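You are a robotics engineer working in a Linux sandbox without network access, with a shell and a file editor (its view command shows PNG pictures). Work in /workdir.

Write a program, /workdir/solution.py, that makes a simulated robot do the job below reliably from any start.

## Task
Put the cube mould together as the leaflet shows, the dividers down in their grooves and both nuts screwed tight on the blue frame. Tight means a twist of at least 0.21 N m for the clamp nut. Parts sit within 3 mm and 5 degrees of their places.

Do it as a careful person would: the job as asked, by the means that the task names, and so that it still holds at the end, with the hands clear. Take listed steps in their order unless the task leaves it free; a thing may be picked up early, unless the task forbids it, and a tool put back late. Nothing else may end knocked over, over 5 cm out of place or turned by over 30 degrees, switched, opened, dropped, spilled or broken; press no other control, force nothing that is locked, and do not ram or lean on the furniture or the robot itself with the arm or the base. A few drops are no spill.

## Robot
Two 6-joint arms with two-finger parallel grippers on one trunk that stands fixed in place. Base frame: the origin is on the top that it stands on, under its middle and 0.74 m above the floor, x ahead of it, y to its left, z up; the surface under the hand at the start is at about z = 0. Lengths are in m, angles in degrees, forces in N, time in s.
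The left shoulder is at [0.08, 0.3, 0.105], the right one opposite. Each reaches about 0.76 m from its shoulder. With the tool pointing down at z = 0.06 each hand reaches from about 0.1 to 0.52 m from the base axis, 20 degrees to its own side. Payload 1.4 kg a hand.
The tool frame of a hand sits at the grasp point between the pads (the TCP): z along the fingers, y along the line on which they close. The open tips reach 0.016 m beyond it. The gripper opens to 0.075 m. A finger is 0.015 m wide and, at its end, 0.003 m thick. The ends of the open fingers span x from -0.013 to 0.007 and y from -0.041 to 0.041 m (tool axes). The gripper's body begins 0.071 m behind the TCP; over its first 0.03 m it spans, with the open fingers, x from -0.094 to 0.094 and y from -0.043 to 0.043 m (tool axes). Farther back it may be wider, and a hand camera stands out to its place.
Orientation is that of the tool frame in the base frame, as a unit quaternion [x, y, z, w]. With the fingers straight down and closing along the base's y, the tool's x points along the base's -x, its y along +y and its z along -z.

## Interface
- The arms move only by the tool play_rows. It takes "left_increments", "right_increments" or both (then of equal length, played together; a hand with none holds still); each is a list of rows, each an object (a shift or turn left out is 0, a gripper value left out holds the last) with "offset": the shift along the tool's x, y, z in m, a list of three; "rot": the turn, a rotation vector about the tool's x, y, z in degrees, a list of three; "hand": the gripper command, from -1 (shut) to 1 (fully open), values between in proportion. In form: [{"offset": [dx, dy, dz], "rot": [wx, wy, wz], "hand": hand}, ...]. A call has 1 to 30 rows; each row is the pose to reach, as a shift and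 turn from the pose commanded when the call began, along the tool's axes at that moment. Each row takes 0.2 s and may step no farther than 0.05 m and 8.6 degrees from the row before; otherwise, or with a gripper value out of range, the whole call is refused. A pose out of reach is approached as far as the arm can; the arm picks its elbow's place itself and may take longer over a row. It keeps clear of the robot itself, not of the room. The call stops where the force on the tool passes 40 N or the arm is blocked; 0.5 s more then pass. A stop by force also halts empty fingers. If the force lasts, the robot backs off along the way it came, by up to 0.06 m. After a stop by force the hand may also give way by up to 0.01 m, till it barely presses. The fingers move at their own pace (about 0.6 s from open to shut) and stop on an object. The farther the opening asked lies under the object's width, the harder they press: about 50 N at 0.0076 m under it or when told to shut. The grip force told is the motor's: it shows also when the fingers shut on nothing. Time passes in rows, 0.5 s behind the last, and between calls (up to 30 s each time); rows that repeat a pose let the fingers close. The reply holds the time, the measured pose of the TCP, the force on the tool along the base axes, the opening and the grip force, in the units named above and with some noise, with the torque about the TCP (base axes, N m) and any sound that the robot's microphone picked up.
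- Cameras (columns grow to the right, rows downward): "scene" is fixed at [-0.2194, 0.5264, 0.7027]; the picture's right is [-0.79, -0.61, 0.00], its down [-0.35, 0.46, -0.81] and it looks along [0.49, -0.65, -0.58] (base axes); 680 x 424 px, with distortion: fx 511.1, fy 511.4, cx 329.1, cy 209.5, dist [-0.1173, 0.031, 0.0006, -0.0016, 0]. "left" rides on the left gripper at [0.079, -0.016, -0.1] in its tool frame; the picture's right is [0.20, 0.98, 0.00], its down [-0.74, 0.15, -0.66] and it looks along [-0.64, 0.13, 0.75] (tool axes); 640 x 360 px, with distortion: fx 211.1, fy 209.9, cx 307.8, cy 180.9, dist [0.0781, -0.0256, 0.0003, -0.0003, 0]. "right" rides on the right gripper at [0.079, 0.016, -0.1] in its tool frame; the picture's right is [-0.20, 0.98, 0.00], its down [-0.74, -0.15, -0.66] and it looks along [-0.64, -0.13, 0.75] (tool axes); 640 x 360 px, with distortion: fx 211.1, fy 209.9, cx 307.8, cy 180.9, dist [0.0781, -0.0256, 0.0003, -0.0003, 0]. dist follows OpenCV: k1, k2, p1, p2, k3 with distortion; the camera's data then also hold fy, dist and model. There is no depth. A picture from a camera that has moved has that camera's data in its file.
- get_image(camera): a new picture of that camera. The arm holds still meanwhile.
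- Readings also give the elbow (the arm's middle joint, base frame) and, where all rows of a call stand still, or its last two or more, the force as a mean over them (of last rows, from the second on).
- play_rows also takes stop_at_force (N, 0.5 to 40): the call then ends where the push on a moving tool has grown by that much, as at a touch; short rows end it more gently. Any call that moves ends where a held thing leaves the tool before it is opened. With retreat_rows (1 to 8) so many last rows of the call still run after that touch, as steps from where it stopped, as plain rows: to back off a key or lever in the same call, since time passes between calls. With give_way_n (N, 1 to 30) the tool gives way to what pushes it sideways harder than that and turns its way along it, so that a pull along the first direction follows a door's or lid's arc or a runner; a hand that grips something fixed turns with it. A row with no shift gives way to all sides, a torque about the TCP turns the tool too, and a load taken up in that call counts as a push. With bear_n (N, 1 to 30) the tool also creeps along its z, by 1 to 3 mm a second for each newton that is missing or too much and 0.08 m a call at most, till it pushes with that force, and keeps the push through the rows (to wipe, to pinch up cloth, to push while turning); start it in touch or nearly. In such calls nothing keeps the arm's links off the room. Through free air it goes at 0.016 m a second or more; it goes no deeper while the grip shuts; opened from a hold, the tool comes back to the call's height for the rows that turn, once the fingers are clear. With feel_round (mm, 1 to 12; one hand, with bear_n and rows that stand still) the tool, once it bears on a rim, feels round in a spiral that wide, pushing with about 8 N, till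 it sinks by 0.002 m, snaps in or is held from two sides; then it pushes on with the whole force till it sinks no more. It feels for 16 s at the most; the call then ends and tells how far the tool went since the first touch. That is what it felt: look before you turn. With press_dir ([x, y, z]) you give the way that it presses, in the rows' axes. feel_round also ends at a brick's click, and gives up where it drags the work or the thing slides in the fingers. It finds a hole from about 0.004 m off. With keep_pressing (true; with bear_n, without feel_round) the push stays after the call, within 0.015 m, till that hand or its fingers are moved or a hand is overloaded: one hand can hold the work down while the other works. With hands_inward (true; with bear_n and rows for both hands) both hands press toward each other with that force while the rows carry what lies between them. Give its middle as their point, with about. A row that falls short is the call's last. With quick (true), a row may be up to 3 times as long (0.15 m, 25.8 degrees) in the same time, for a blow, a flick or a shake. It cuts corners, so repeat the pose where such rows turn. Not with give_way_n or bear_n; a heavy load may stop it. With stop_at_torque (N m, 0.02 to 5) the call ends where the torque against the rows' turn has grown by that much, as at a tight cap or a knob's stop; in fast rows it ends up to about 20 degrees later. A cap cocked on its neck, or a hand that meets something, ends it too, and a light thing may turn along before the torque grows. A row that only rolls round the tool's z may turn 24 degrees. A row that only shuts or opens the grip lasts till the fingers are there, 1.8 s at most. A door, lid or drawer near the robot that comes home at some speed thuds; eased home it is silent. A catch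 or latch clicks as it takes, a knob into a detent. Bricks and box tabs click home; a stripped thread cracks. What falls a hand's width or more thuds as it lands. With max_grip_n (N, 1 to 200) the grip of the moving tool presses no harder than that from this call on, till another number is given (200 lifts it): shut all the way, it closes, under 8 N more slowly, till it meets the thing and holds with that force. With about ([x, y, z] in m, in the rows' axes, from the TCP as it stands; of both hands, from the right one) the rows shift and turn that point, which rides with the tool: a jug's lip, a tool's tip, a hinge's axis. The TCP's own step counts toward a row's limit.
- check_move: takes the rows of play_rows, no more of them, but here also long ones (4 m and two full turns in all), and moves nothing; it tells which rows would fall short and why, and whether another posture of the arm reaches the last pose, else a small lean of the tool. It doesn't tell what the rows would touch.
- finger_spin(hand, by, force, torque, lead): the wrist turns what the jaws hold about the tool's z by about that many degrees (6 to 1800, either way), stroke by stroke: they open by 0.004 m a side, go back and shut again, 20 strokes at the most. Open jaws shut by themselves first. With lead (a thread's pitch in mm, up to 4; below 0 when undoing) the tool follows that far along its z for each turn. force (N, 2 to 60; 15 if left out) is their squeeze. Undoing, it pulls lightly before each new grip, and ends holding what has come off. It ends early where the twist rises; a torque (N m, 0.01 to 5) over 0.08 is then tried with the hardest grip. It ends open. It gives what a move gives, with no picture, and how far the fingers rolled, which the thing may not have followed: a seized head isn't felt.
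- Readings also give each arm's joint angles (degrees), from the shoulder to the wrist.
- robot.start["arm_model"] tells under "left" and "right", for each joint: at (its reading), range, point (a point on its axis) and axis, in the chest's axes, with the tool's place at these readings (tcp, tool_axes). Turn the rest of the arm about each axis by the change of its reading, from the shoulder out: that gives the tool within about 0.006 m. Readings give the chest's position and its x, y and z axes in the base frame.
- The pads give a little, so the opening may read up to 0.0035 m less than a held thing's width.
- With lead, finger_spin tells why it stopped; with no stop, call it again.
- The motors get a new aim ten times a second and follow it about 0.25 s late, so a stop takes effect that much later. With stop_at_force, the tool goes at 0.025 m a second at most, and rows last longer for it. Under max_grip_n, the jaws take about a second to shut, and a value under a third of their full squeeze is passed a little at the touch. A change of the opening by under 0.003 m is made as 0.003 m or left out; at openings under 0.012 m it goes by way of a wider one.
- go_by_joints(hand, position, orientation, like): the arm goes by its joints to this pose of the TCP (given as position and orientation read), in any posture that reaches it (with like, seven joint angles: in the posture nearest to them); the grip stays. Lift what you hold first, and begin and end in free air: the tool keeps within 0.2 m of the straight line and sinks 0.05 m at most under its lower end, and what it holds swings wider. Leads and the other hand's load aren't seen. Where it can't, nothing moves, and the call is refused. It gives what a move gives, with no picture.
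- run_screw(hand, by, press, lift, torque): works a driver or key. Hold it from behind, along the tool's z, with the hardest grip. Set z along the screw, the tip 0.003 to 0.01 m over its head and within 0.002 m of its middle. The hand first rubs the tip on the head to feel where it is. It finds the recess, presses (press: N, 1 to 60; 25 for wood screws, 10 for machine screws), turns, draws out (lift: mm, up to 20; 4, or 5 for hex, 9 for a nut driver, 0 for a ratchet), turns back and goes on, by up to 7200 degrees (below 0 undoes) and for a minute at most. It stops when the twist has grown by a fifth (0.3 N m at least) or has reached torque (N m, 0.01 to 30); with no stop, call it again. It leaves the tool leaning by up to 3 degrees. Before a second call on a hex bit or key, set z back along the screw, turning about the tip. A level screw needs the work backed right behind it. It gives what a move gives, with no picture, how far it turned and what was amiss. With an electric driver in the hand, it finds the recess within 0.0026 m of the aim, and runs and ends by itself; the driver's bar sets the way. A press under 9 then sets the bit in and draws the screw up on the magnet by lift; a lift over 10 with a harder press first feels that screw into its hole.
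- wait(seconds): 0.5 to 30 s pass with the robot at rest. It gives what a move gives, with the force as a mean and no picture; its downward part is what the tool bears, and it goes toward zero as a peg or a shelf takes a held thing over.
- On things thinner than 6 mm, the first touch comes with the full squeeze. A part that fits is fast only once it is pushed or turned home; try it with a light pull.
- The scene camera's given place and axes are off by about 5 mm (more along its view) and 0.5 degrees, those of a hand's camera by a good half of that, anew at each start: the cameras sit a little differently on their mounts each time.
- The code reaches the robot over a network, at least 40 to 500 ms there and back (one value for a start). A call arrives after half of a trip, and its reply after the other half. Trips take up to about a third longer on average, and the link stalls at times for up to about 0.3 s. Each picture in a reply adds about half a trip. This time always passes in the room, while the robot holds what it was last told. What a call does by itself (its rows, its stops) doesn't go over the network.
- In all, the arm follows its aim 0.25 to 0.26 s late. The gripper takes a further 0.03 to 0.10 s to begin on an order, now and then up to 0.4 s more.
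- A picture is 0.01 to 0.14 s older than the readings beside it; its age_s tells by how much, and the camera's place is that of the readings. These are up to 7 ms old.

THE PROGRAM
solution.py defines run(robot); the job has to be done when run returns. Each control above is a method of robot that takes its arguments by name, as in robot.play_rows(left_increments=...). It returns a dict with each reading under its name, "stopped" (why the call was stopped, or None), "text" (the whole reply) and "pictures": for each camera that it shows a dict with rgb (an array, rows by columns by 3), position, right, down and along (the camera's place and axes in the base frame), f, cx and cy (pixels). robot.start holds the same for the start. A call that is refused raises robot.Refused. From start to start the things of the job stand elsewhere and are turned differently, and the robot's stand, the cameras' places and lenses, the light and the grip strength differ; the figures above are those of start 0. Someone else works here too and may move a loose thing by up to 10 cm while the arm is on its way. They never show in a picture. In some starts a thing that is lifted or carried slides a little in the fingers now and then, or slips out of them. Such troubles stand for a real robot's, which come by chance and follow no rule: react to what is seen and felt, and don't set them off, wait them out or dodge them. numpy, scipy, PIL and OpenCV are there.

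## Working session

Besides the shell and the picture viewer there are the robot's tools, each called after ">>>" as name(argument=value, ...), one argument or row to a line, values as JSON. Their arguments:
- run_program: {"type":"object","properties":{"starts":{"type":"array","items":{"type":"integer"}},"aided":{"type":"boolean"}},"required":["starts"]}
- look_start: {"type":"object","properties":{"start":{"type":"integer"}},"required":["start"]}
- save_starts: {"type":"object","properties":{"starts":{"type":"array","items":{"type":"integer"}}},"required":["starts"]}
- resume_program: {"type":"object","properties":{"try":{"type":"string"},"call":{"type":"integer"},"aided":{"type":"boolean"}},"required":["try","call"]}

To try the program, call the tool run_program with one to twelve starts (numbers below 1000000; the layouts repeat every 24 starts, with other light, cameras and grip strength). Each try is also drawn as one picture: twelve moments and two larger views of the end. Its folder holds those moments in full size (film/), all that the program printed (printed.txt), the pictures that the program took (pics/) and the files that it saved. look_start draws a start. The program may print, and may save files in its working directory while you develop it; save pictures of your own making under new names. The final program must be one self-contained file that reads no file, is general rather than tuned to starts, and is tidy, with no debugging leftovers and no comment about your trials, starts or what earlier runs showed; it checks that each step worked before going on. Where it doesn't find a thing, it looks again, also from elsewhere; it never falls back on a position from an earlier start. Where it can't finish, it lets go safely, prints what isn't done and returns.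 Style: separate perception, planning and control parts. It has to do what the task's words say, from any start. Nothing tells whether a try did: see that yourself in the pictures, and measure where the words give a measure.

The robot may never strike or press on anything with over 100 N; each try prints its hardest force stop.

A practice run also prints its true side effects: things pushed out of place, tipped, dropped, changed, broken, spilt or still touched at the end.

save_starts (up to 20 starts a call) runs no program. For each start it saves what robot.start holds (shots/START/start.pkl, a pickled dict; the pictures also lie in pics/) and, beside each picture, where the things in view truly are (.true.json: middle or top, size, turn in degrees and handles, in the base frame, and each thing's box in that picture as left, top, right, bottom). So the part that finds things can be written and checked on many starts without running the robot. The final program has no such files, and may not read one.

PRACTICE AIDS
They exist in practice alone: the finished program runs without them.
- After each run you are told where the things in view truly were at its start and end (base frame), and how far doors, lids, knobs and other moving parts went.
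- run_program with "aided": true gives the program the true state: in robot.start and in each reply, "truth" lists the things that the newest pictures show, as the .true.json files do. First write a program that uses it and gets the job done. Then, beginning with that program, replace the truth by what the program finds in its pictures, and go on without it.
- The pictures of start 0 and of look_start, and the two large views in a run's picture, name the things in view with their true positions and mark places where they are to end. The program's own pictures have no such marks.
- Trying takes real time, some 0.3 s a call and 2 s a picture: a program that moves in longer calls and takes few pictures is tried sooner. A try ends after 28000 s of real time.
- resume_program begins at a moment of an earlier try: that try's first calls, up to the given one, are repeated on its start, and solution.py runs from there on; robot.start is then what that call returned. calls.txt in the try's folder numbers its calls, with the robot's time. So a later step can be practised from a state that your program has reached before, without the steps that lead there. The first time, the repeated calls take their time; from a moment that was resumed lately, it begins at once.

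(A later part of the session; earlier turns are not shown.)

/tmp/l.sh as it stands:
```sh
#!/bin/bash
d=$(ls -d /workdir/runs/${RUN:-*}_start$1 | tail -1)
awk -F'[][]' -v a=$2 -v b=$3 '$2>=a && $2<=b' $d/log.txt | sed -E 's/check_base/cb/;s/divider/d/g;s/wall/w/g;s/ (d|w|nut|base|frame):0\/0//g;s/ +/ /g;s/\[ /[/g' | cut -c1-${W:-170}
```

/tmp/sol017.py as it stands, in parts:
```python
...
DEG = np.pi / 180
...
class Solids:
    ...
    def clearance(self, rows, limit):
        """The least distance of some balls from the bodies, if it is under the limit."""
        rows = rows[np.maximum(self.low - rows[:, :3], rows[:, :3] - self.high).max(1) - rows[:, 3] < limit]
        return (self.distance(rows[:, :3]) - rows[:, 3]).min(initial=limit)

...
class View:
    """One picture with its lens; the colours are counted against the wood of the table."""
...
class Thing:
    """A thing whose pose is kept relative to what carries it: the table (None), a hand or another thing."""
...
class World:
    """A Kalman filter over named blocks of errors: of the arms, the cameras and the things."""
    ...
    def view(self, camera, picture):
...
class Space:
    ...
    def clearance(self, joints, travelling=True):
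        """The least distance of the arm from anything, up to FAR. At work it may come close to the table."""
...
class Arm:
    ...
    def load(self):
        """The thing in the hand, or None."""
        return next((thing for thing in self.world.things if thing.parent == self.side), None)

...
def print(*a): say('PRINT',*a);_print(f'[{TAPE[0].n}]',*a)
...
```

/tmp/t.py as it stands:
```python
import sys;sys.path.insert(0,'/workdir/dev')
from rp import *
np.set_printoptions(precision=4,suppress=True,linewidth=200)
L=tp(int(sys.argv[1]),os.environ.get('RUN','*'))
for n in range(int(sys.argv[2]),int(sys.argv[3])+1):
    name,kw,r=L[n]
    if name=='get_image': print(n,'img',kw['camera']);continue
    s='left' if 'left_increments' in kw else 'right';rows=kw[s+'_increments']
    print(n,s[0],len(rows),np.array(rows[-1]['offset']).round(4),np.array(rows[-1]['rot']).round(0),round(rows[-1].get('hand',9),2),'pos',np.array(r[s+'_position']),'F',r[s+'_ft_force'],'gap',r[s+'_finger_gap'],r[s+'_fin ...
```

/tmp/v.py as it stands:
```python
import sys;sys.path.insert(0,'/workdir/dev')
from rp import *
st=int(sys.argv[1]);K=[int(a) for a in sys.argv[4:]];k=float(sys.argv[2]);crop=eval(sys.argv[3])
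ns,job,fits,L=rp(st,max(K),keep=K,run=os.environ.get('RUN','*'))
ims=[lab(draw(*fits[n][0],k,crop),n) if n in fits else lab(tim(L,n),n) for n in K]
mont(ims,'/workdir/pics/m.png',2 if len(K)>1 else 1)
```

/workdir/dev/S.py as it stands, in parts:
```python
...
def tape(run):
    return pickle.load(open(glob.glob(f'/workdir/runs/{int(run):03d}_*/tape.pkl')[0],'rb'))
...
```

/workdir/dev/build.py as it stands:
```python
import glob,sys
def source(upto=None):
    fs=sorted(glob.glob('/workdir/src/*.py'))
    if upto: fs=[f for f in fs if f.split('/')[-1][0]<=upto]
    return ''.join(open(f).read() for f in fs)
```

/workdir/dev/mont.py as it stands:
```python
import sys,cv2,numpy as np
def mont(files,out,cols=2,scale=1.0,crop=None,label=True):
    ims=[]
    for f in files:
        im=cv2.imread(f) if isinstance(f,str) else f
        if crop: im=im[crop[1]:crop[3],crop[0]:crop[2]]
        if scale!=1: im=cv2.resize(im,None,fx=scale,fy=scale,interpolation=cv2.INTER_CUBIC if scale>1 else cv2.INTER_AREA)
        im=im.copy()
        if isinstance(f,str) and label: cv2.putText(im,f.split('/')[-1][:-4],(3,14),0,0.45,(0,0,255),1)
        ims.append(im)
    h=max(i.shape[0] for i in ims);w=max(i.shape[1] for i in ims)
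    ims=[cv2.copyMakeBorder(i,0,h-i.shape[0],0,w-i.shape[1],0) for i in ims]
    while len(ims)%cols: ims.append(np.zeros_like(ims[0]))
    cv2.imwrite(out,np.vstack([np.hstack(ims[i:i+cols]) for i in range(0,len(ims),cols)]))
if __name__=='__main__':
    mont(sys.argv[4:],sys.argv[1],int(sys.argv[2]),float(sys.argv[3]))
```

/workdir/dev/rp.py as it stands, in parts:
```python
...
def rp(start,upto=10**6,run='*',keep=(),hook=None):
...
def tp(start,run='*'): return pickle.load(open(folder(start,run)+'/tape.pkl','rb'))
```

View /workdir/pics/m.png

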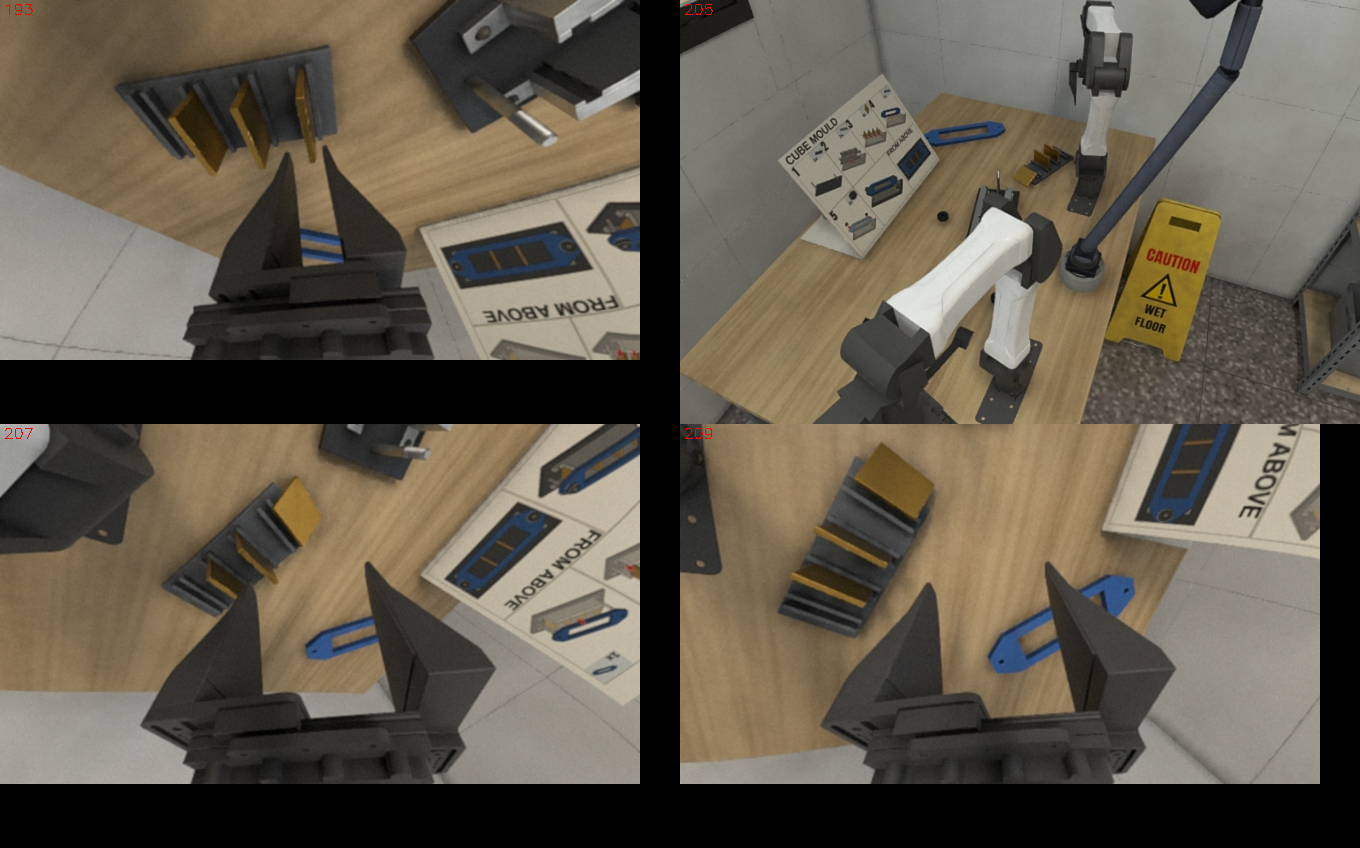

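```bash
cd /workdir && export OMP_NUM_THREADS=1 && python3 /tmp/t.py 55 226 271 | cut -c1-150; python3 /tmp/v.py 55 3 "(240,200)" 229 232 263 270 2>&1 | tail -1
```

```text
226 r 4 [0. 0. 0.] [0. 0. 0.] -1.0 pos [ 0.1992 -0.3843  0.0579] F [0.3, -0.5, 0.7] gap 0.0055 50.6 
227 r 6 [ 0.0002  0.0004 -0.0424] [ 0. -0. -0.] 9 pos [ 0.1989 -0.3837  0.0959] F [-0.5, 0.0, -1.6] gap 0.0055 50.9 
228 r 19 [-0.0339  0.2508 -0.0354] [-2.  0. -9.] 9 pos [ 0.2899 -0.1478  0.13  ] F [-0.5, -0.7, -2.7] gap 0.0055 51.4 
229 img right
230 r 5 [0.0106 0.0009 0.0061] [ -1. -10.  -0.] 9 pos [ 0.2806 -0.1468  0.1222] F [1.1, 0.8, -1.3] gap 0.0055 50.9 
231 r 2 [0.0001 0.0011 0.0007] [-0. -0.  0.] 9 pos [ 0.2811 -0.1456  0.1217] F [1.5, 0.2, -1.1] gap 0.0055 50.9 
232 img right
233 r 2 [-0.0002  0.001   0.0012] [-0. -1. -0.] 9 pos [ 0.2808 -0.1442  0.1197] F [0.3, 0.6, -2.1] gap 0.0055 51.2 
234 r 2 [-0.0002 -0.0005 -0.0006] [-0.  0.  0.] 9 pos [ 0.2807 -0.1443  0.1206] F [0.8, 0.0, -1.4] gap 0.0055 51.2 
235 r 7 [ 0.0024 -0.0003  0.0107] [0. 0. 0.] 9 pos [ 0.2799 -0.1437  0.1142] F [1.0, -0.7, 3.3] gap 0.0055 51.1 
236 r 9 [-0.0022 -0.0004  0.0045] [0. 6. 0.] 9 pos [ 0.2849 -0.1453  0.1125] F [-2.4, -0.6, 1.3] gap 0.0055 51.3 
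237 r 5 [-0.0012 -0.0003  0.0045] [0. 2. 0.] 9 pos [ 0.2861 -0.1452  0.1115] F [-0.5, -0.3, 3.7] gap 0.0055 51.1 
238 r 18 [ 0.0003 -0.0002 -0.    ] [ 0.  0. -0.] 9 pos [ 0.2857 -0.1449  0.1115] F [0.6, 0.2, 7.4] gap 0.0055 51.4 
239 r 18 [-0.     -0.0003 -0.    ] [ 0.  0. -0.] 9 pos [ 0.2858 -0.145   0.1113] F [0.7, 0.4, 6.2] gap 0.0055 51.1 
240 r 22 [ 0.     -0.0003 -0.    ] [ 0. -0.  0.] 9 pos [ 0.2852 -0.145   0.1115] F [-0.6, -0.6, 4.6] gap 0.0055 51.0 
241 r 26 [-0.0003 -0.0003  0.    ] [-0.  0. -0.] 9 pos [ 0.285  -0.145   0.1114] F [0.4, -0.2, 4.4] gap 0.0055 50.7 
242 r 26 [-0.0005 -0.0003  0.    ] [-0.  0. -0.] 9 pos [ 0.2851 -0.1452  0.1114] F [0.7, 0.7, 5.0] gap 0.0055 50.6 
243 r 7 [-0.0072  0.0006 -0.0283] [ 0.  4. -0.] 9 pos [ 0.2929 -0.1463  0.1304] F [-2.6, 0.5, -1.7] gap 0.0055 50.8 
244 r 2 [ 0.0021 -0.0002  0.0003] [-0.  1.  0.] 9 pos [ 0.291  -0.1469  0.1292] F [-1.7, -1.0, -2.3] gap 0.0055 51.0 
245 img right
246 r 5 [ 0.0108 -0.0004  0.0069] [  0. -11.  -0.] 9 pos [ 0.2788 -0.1467  0.1233] F [1.1, 0.4, -1.7] gap 0.0055 51.1 
247 r 2 [-0.0003  0.0013  0.0007] [ 0. -1. -0.] 9 pos [ 0.2789 -0.1458  0.1228] F [1.1, -0.2, 0.0] gap 0.0055 51.1 
248 img right
249 r 2 [-0.0003  0.0009  0.0007] [-0. -1. -0.] 9 pos [ 0.2793 -0.1449  0.1219] F [1.2, 0.8, -0.1] gap 0.0055 51.0 
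250 r 7 [ 0.0026 -0.0005  0.0107] [0. 0. 0.] 9 pos [ 0.2794 -0.1446  0.1144] F [1.6, 1.0, 2.3] gap 0.0055 50.9 
251 r 9 [-0.0024 -0.0004  0.0043] [0. 6. 0.] 9 pos [ 0.2836 -0.1448  0.1125] F [-0.6, 0.0, 2.7] gap 0.0055 50.9 
252 r 5 [-0.0013 -0.0003  0.0044] [0. 2. 0.] 9 pos [ 0.2846 -0.1454  0.1118] F [-0.4, -1.0, 3.0] gap 0.0055 51.4 
253 r 18 [-0.0001  0.     -0.    ] [-0.  0. -0.] 9 pos [ 0.285  -0.1447  0.1114] F [0.8, 0.9, 5.4] gap 0.0055 51.0 
254 r 18 [ 0.0002 -0.0004 -0.    ] [ 0.  0. -0.] 9 pos [ 0.2842 -0.1448  0.1118] F [1.0, 0.3, 4.3] gap 0.0055 50.9 
255 r 22 [-0.0003 -0.0003  0.    ] [-0.  0. -0.] 9 pos [ 0.2841 -0.1447  0.1117] F [0.4, -0.6, 5.2] gap 0.0055 51.0 
256 r 26 [-0.0004 -0.0004  0.    ] [-0.  0. -0.] 9 pos [ 0.2842 -0.1451  0.1116] F [0.4, 0.8, 4.7] gap 0.0055 51.2 
257 r 26 [-0.0003 -0.0001  0.    ] [-0.  0. -0.] 9 pos [ 0.2839 -0.145   0.1116] F [1.3, 0.2, 4.9] gap 0.0055 51.5 
258 r 7 [-0.0074  0.0006 -0.0284] [0. 4. 0.] 9 pos [ 0.2912 -0.1471  0.1315] F [-1.0, -0.1, -1.9] gap 0.0055 51.5 
259 r 2 [ 0.0015  0.0006 -0.0007] [-0.  1.  0.] 9 pos [ 0.2902 -0.1469  0.1323] F [-0.8, -0.4, -2.4] gap 0.0055 50.8 
260 img right
261 r 6 [ 0.0117 -0.0002  0.0073] [  0. -12.  -0.] 9 pos [ 0.2768 -0.145   0.1253] F [1.0, 1.4, -1.0] gap 0.0055 50.4 
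262 r 2 [-0.0007  0.0004  0.0005] [-0. -0. -0.] 9 pos [ 0.2773 -0.1452  0.1252] F [1.8, 1.8, 0.3] gap 0.0055 51.5 
263 img right
264 r 2 [-0.0002  0.0004  0.0008] [-0. -1. -0.] 9 pos [ 0.2774 -0.1451  0.124 ] F [1.3, 0.1, -1.1] gap 0.0055 51.2 
265 r 7 [ 0.0027 -0.0004  0.0107] [0. 0. 0.] 9 pos [ 0.2775 -0.1451  0.1145] F [0.2, 1.5, 0.5] gap 0.0055 51.5 
266 r 9 [-0.0026 -0.0003  0.0042] [0. 6. 0.] 9 pos [ 0.2819 -0.1459  0.1128] F [-1.1, 0.0, 0.1] gap 0.0055 51.2 
267 r 5 [-0.0013 -0.0002  0.0044] [0. 2. 0.] 9 pos [ 0.283  -0.1461  0.112 ] F [-0.8, -0.1, 3.1] gap 0.0055 50.8 
268 r 18 [0.0001 0.0006 0.    ] [-0.  0. -0.] 9 pos [ 0.2831 -0.1453  0.1118] F [-0.1, 0.3, 3.6] gap 0.0055 50.9 
269 r 6 [-0.0042 -0.0004  0.0074] [0. 4. 0.] 9 pos [ 0.2862 -0.1461  0.1102] F [0.1, -0.5, 6.2] gap 0.0055 51.0 
270 img right
271 r 12 [ 0.0011 -0.0008  0.0406] [-0.  0.  0.] 9 pos [ 0.3017 -0.1456  0.0883] F [3.7, -3.2, 16.7] gap 0.0055 50.9 
```

View /workdir/pics/m.png

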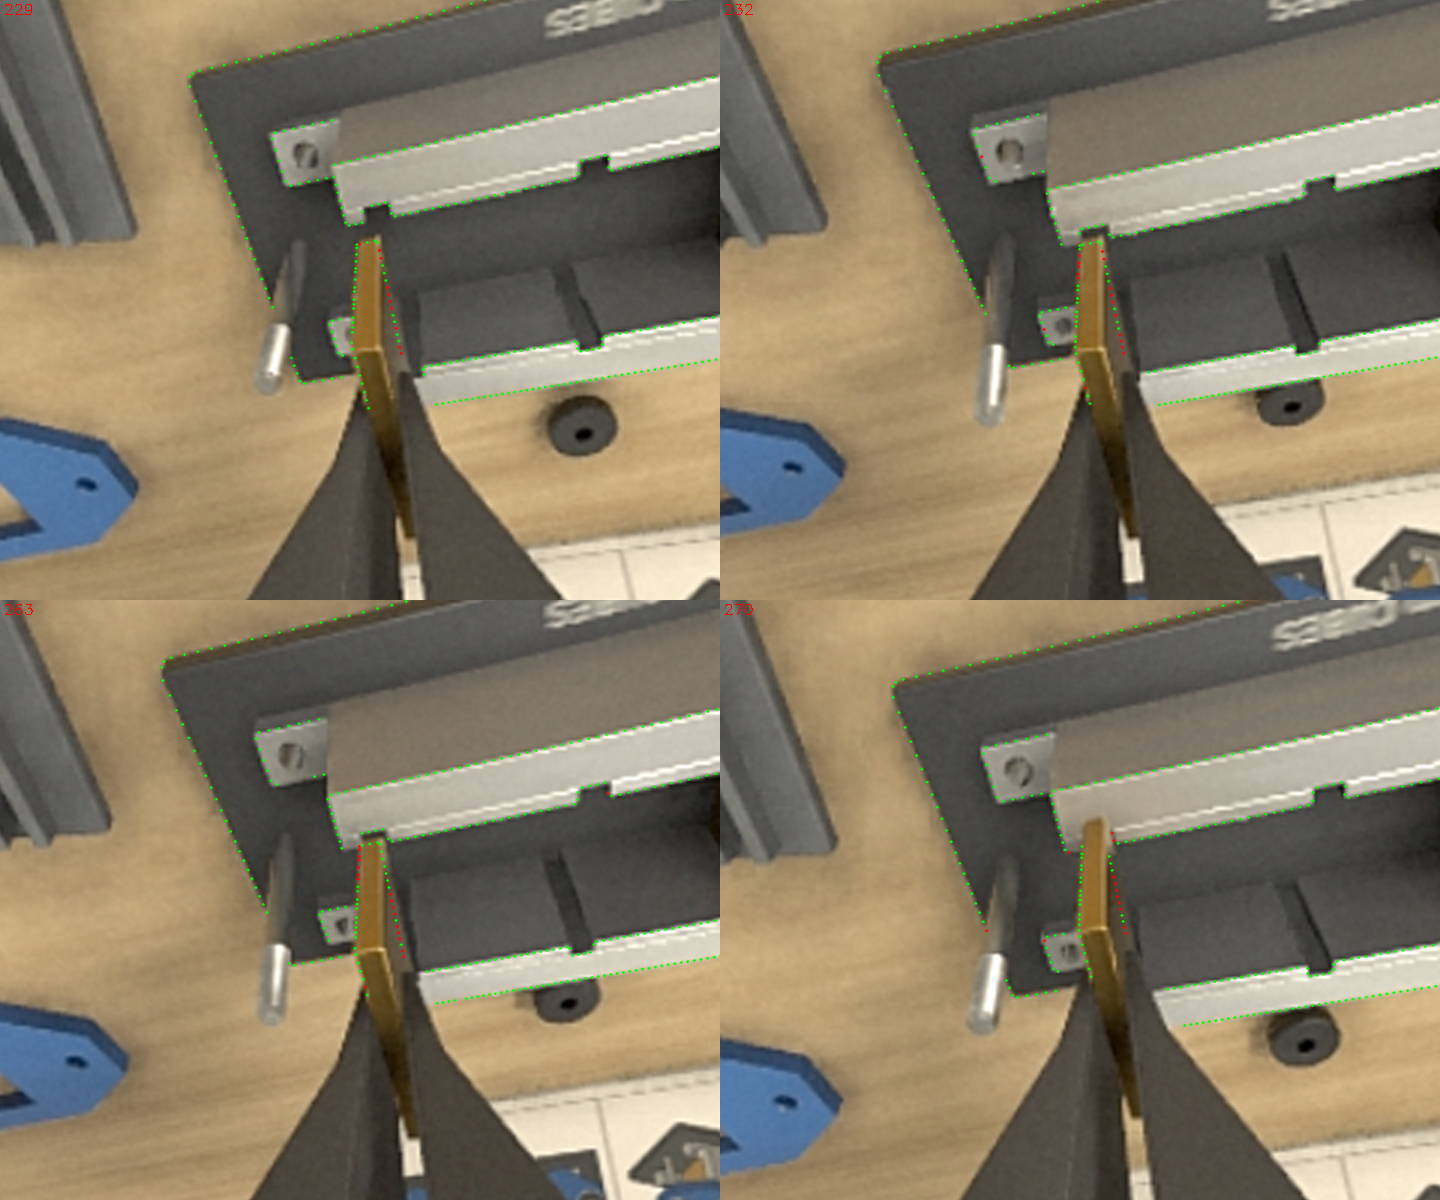

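```bash
cd /workdir && export OMP_NUM_THREADS=1 && python3 - <<'EOF'
import sys;sys.path.insert(0,'/workdir/dev')
from rp import *
L=tp(48);print([l for l in L[318][2]['text'].split('\n') if 'reach' in l or 'joint' in l]);print(len(L[318][1]['right_increments']))
L=tp(36);T=[e[2]['truth'] for e in L if isinstance(e[2],dict) and e[2].get('truth')][3];print(T[0]);print([t for t in T if 'divider' in t['name']][:1])
EOF
W=140 /tmp/l.sh 59 92 226 | grep -v "work_in True" | cut -c1-120| tail -42; W=140 /tmp/l.sh 56 250 262;  python3 /tmp/v.py 58 3 "(240,170)" 96 100 2>&1 | tail -1
```

```text
['left_joint angles: [-75.2, -9.1, 0.0, 98.4, 85.5, 89.8, 0.0]', 'right_joint angles: [-11.6, -22.2, 0.0, 134.8, 66.3, 90.0, 4.1]', "right hand out of reach, approached as far as the arm can: row 7 (row 7: the arm would meet the robot's body; short by 0.005 m and 0.0 degrees)", "right joints allow a turn about the tool's z of: [130.0, 0.0]"]
11
{'name': 'mould base', 'centre': [0.292, -0.292, 0.047], 'size': [0.274, 0.116, 0.094], 'yaw': 145.0, 'tilt': 0, 'foot_top_z': [0.0, 0.094]}
[{'name': 'mould divider', 'centre': [0.193, -0.473, 0.035], 'size': [0.006, 0.057, 0.05], 'yaw': -80.0, 'tilt': 0, 'foot_top_z': [0.01, 0.06]}]
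[102] cb d:43/54 base:95/95 w:223/228 w:197/200 [1.4 -0.2 -0. 0.3 -1.2 0.2]
[105] cb d:37/54 base:85/86 w:218/225 w:196/202 [1.4 -0.3 -0.1 0.3 -1.2 0.3]
[113] cb d:29/36 base:93/93 w:222/227 w:177/182 [0.9 -0.1 0.6 0.3 3.7 0.4]
[114] press_down miss [-0.6 -1.1 0.4 -0.2 0.5 -0. ] F [0.8 0.1 4.4]
[118] cb d:24/34 base:90/90 w:211/222 w:182/187 d:24/34 [-0. -0. 1.9 -2. -0.8 -1. ]
[118] cb base:90/90 w:211/222 w:182/187 d:19/23 
[118] put_in d [0.7 -0.3 0. 0.1 0.1 -1.1]
[118] take_up d right lean 6 at [-0. -2.98 47.69] cost 0.2 -> base (-0.084,0.000,0.012,0)
[120] spot right holder (0.188,-0.456,-0.000,-60) [0.9 -0.7 0. -0. 0. -0.1]
[125] take_up gap 0.0054 sag [0.77 -0.92 2.99] F [0. -0.1 -1.7] M [-0.03 0.01 0.03]
[127] cb d:40/51 base:67/70 w:212/226 w:199/200 d:21/23 [1.2 -0. -0.6 -0.1 -1.2 0.1]
[130] cb d:38/52 base:54/57 w:206/221 w:201/203 d:16/23 [1.2 -0. -0.5 0. -1.2 -0. ]
[136] cb d:28/35 base:72/72 w:192/203 w:184/188 d:19/23 [1.4 0.1 -0.5 -0. 1.6 0.1]
[137] press_down miss [-0.2 -0.5 0.6 0. -0.1 0.2] F [0.6 0.2 3.8]
[141] cb d:17/23 base:68/69 w:203/213 w:201/205 d:17/23 d:21/23 [-0. 0. 0.1 -2. -0.5 -0.9]
[141] cb base:68/69 w:202/212 w:200/205 d:15/22 d:22/23 
[141] put_in d [0.1 -0.3 0. 0. 0. -0.4]
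[141] take_up d right lean 6 at [-0. -2.98 47.69] cost 0.3 -> base (0.028,0.000,0.012,0)
[143] spot right holder (0.187,-0.456,-0.000,-60) [-0.5 -0.3 0. 0. 0. -0.1]
[149] take_up gap 0.0054 sag [1.12 0.08 2.41] F [-0.2 1.2 -2.1] M [-0.02 0. -0.04]
[151] cb d:36/53 base:105/105 w:218/224 w:177/180 d:21/21 d:23/40 [1. -0.1 -0.6 0. -1. 0.2]
[154] cb d:37/53 base:78/78 w:204/221 w:171/181 d:21/22 d:25/32 [1.2 -0. -0.8 0.1 -1.7 0.2]
[162] cb d:27/39 base:96/98 w:206/215 w:156/159 d:22/23 d:27/38 [1. 0.2 -1.1 0.3 4.6 0.6]
[163] press_down miss [-1.2 -2.6 2.2 -0.8 0.9 -0.1] F [1. 0.8 4. ]
[166] work_in False depth [0.03 -0.7 ] miss [-0.3 -2. 10.5 -0.7 0.6 0.2] F [-0.3 0.2 5. ]
[169] cb d:42/54 base:81/82 w:213/219 w:178/185 d:21/22 d:25/40 [1.4 0.4 -1.7 0.3 -0.8 -0.2]
[172] cb d:32/53 base:78/78 w:218/223 w:168/180 d:23/23 d:26/33 [1.7 0.4 -2.2 0.4 -1.6 -0.2]
[179] cb d:27/39 base:94/96 w:206/215 w:155/159 d:21/23 d:27/37 [1.4 0.6 -1.8 0.6 2.9 -0.1]
[180] press_down miss [-0.9 -2.5 2.1 -0.5 0.2 0.1] F [1.4 0.6 4.5]
[183] work_in False depth [-0.13 -0.39] miss [-0.6 -1.5 12. -0.2 0.5 -0.2] F [-0.1 -0.7 4.8]
[186] cb d:36/54 base:88/89 w:219/223 w:179/181 d:23/23 d:32/41 [1.7 0.7 -2.6 0.6 -0.9 -0.6]
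[190] cb d:32/54 base:78/78 w:211/220 w:170/180 d:23/23 d:26/33 [1.7 0.6 -2.2 0.6 -0.7 -0.5]
[198] cb d:29/40 base:93/95 w:206/214 w:156/160 d:22/23 d:30/39 [1.3 0.8 -1.8 0.5 5.4 -0.5]
[199] press_down miss [-0.8 -3.6 3.1 0.2 0.6 0.3] F [0. -0.7 4.1]
[202] work_in False depth [-0.51 -0.95] miss [-1. -3.3 13.1 -0.4 0.6 0.3] F [1.1 -0.4 7.8]
[205] cb d:40/54 base:82/82 w:211/216 w:180/183 d:19/21 d:25/39 [1.1 0.8 -1.6 0.9 -0.4 -1.1]
[210] cb d:41/53 base:119/119 w:217/222 w:175/178 d:23/23 d:29/47 [1.3 0.7 -1.9 0.7 -1. -0.9]
[217] cb d:30/38 base:98/98 w:204/214 w:157/159 d:22/23 d:33/40 [1.2 1. -1.9 0.6 4.5 -0.8]
[218] press_down miss [-1.8 -3.1 2.9 -0.6 0.6 0. ] F [1.6 -0.2 5.2]
[221] work_in False depth [-0.09 -0.91] miss [-0.9 -2. 11. -0.8 0.8 -0. ] F [0.7 -0.4 6.1]
[224] cb d:36/54 base:86/87 w:212/221 w:184/185 d:22/23 d:26/39 [2.4 1. -3.7 0.7 -1.1 -0.8]
[224] PRINT Trouble: the d does not go into its place
[253] cb d:17/22 base:32/32 w:150/181 w:138/152 d:20/33 d:22/23 d:19/24 d:17/22 [-0. 0. 0.1 -0.5 -0.1 -0.2]
[253] cb base:32/32 w:150/181 w:137/151 d:20/33 d:22/23 d:17/24 d:16/22 
[253] put_in d [0.4 0.2 0. 0. 0. -0.7]
[253] take_up frame right lean 0 at [-3. 33. 17.5] cost 1.5 -> base (0.000,0.000,0.062,0)
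[255] spot right frame False False 
[255] PRINT Trouble: the frame is not where it was
[257] search ['frame']
```

View /workdir/pics/m.png

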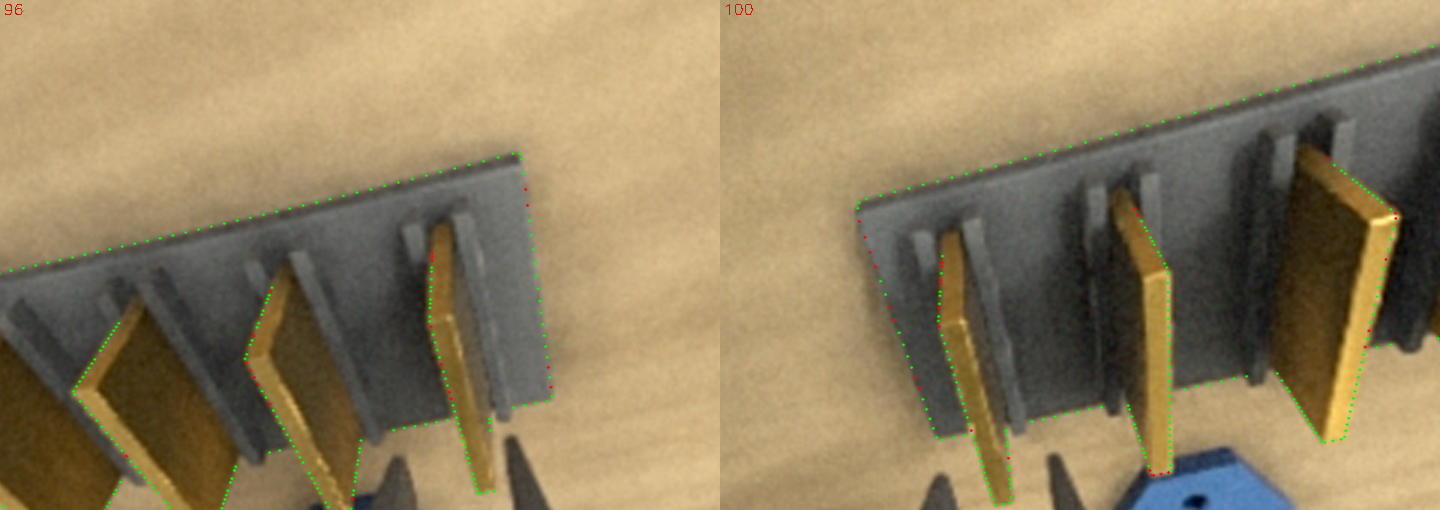

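```bash
cd /workdir && export OMP_NUM_THREADS=1 && python3 - <<'EOF'
import sys;sys.path.insert(0,'/workdir/dev')
from rp import *
for f in sorted(glob.glob('/workdir/runs/01[0-7]_*/tape.pkl')):
    if int(f.split('/')[3][:3])<17: continue
    L=pickle.load(open(f,'rb'))
    for n,e in enumerate(L):
        if isinstance(e[2],dict):
            t=[l for l in e[2].get('text','').split('\n') if 'out of reach' in l or 'sound' in l.lower() or 'heard' in l or 'thud' in l]
            if t or e[2].get('stopped'): print(f.split('/')[3],n,t,e[2].get('stopped'))
        else: print(f,n,e[2])
ns,job,fits,L=rp(48,317)
g=ns;w=job.world;arm=job.arms['right'];DEG=g['DEG']
print(L[317][2]['text'][-700:])
for row in L[318][1]['right_increments']:
    T=arm.aim@g['pose'](g['turn'](np.array(row['rot'])*DEG),row['offset']);q=g['arm_joints']('right',T);F=g['arm_frames']('right',q)
    hand=g['moved_balls'](F[-1],g['hand_balls']('right',.006));li=g['link_balls'](F)
    print((q/DEG).round(0),T[:3,3].round(3),'upper %.1f'%(1e3*g['ball_gap'](hand,li[:6])),'cam %.1f'%(1e3*g['ball_gap'](hand[-1:],li[:6])),'ped %.1f'%(1e3*g['PEDESTALS']['right'].clearance(hand,1)),'nocam %.1f %.1f'%(1e3*g['ball_gap'](hand[:-7],li[:6]),1e3*g['PEDESTALS']['right'].clearance(hand[:-7],1)))
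EOF
```

```text
017_start48 318 ["right hand out of reach, approached as far as the arm can: row 7 (row 7: the arm would meet the robot's body; short by 0.005 m and 0.0 degrees)"] None
017_start51 286 [] stopped in row 16 (right hand): the held thing left the tool; the commanded pose is now the measured one
017_start54 199 [] stopped in row 6 (right hand): the held thing left the tool; the commanded pose is now the measured one
017_start55 381 [] stopped in row 3 (right hand): the force on the tool passed its limit at 42 N (the readings are from after the stop); the commanded pose is now the measured one
taken
[-11. -23.  41. -20.   0.  -4.] [ 0.19 -0.32  0.09] upper 7.2 cam 7.2 ped 30.7 nocam 85.3 63.9
[-11. -23.  42. -21.   0.  -4.] [ 0.19 -0.32  0.08] upper 5.4 cam 5.4 ped 27.0 nocam 85.3 63.9
[-11. -23.  43. -22.   0.  -4.] [ 0.19 -0.32  0.08] upper 3.7 cam 3.7 ped 23.2 nocam 85.4 63.9
[-12. -23.  44. -22.   0.  -4.] [ 0.19 -0.32  0.08] upper 2.2 cam 2.2 ped 19.5 nocam 85.3 63.8
[-12. -23.  44. -23.   0.  -4.] [ 0.19 -0.32  0.07] upper 0.9 cam 0.9 ped 15.8 nocam 84.8 63.8
[-12. -22.  45. -24.   0.  -4.] [ 0.19 -0.32  0.07] upper -0.2 cam -0.2 ped 12.0 nocam 84.3 63.8
[-12. -22.  46. -25.   0.  -4.] [ 0.19 -0.32  0.07] upper -1.1 cam -1.1 ped 8.3 nocam 84.0 63.9
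[-12. -22.  47. -26.   0.  -4.] [ 0.19 -0.32  0.06] upper -1.8 cam -1.8 ped 4.6 nocam 83.8 64.0
[-12. -22.  47. -27.   0.  -4.] [ 0.19 -0.32  0.06] upper -2.2 cam -2.2 ped 0.8 nocam 83.7 64.1
[-12. -21.  48. -28.   0.  -4.] [ 0.19 -0.32  0.05] upper -2.3 cam -2.3 ped -2.9 nocam 83.6 64.1
[-12. -21.  48. -28.   0.  -4.] [ 0.19 -0.32  0.05] upper -2.3 cam -2.3 ped -2.9 nocam 83.6 64.1
```

```bash
cd /workdir && export OMP_NUM_THREADS=1 && cat > dev/dumpfits.py <<'EOF'
"""saves the estimator's state before each check_base of some tries"""
import sys;sys.path.insert(0,'/workdir/dev')
from rp import *
import warnings;warnings.simplefilter('ignore')
def dump(start,run):
    out=[]
    def hook(ns,R):
        f=ns['Scout'].check_base
        def cb(s,view,others=(),*a,**k):
            w=s.world;ix={t:i for i,t in enumerate(w.listed)};ix[w.fingers]='fingers'
            key=lambda b: ix.get(b,b) if not isinstance(b,tuple) else b
            out.append(dict(start=start,n=R.n,camera=view.camera,pic=R.L[R.n][2]['pictures'][view.camera],error=w.error.copy(),cov=w.covariance.copy(),slots={key(b):v for b,v in w.slots.items()},joints=dict(w.joints),gaps=dict(w.gaps),wood=dict(w.wood),
                things=[(t.shape.name,key(t.parent),t.local,t.pivot,t.lost) for t in w.listed],others=[ix[t] for t in others],caller=sys._getframe(1).f_code.co_name,caller2=sys._getframe(2).f_code.co_name,truth=R.L[R.n][2].get('truth')))
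            return f(s,view,others,*a,**k)
        ns['Scout'].check_base=cb
    rp(start,run=run,hook=hook)
    pickle.dump(out,open(f'/tmp/fits_{run}_{start}.pkl','wb'));print(start,len(out),flush=True)
for s in sys.argv[2:]: dump(int(s),sys.argv[1])
EOF
(python3 dev/dumpfits.py 017 48 49 50 51 52 53 > /tmp/d1.txt 2>&1 & python3 dev/dumpfits.py 017 54 55 56 57 58 59 > /tmp/d2.txt 2>&1; wait); cat /tmp/d1.txt /tmp/d2.txt | tr '\n' ';'
cat >> dev/S.py <<'EOF'
def fits(run,starts):
    for s in starts:
        yield from pickle.load(open(f'/tmp/fits_{run}_{s}.pkl','rb'))
def rebuild(d):
    w=World();w.listed=[Thing(globals()[t[0].upper()]) for t in d['things']]
    un=lambda k: w.listed[k] if isinstance(k,int) else w.fingers if k=='fingers' else k
    for t,(_,p,l,pv,lost) in zip(w.listed,d['things']): t.parent,t.local,t.pivot,t.lost=un(p),l,pv,lost
    w.slots={un(k):v for k,v in d['slots'].items()};w.error=d['error'].copy();w.covariance=d['cov'].copy();w.joints=dict(d['joints']);w.gaps=dict(d['gaps']);w.wood=dict(d['wood'])
    v=View(d['camera'],d['pic'],w.wood[d['camera']],w.gaps.get(d['camera']))
    return w,v,[w.listed[i] for i in d['others']],w.listed[1]
EOF
```

```text
Still running in the background as job /tmp/bash_jobs.1000/c99bfdf6b77e (pid 4750).
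```

```bash
cd /workdir; ls; ls dev; wc -l src/*.py; cat /tmp/d1.txt /tmp/d2.txt | tail -20; cat /tmp/bash_jobs.1000/c99bfdf6b77e/rc; ls -la /tmp/fits_017_*; ps aux | grep python | head
```

```text
dev
pics
runs
shots
solution.py
src
start0
tools_show.py
S.py
arm0.py
build.py
dumpfits.py
dv.py
edge.py
errfit.py
errmodel.py
exp1.py
exp2.py
exp3.py
exp4.py
exp5.py
exp6.py
fingerfit.py
geo1.py
harness.py
kin.py
kin0.py
lib0.py
mk.sh
mock.py
mont.py
rp.py
  197 src/a_geometry.py
  269 src/b_models.py
  348 src/c_perception.py
  189 src/d_search.py
  349 src/e_planning.py
  154 src/f_arm.py
  531 src/g_job.py
 2037 total
48 63
49 139
50 102
51 53
52 83
54 29
55 48
56 68
57 79
58 18
59 54
-rw-r--r-- 1 agent agent  52046047 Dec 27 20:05 /tmp/fits_017_48.pkl
-rw-r--r-- 1 agent agent 116229877 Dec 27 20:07 /tmp/fits_017_49.pkl
-rw-r--r-- 1 agent agent  86399929 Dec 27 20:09 /tmp/fits_017_50.pkl
-rw-r--r-- 1 agent agent  43928812 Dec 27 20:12 /tmp/fits_017_51.pkl
-rw-r--r-- 1 agent agent  66899507 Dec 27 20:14 /tmp/fits_017_52.pkl
-rw-r--r-- 1 agent agent  23478406 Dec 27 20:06 /tmp/fits_017_54.pkl
-rw-r--r-- 1 agent agent  39523577 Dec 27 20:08 /tmp/fits_017_55.pkl
-rw-r--r-- 1 agent agent  53686034 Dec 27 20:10 /tmp/fits_017_56.pkl
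-rw-r--r-- 1 agent agent  63376088 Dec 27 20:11 /tmp/fits_017_57.pkl
-rw-r--r-- 1 agent agent  14479776 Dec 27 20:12 /tmp/fits_017_58.pkl
-rw-r--r-- 1 agent agent  44809044 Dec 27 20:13 /tmp/fits_017_59.pkl
agent     4787  0.0  0.0   4320  2644 ?        S    20:14   0:00 grep pythoncat: /tmp/bash_jobs.1000/c99bfdf6b77e/rc: No such file or directory
```

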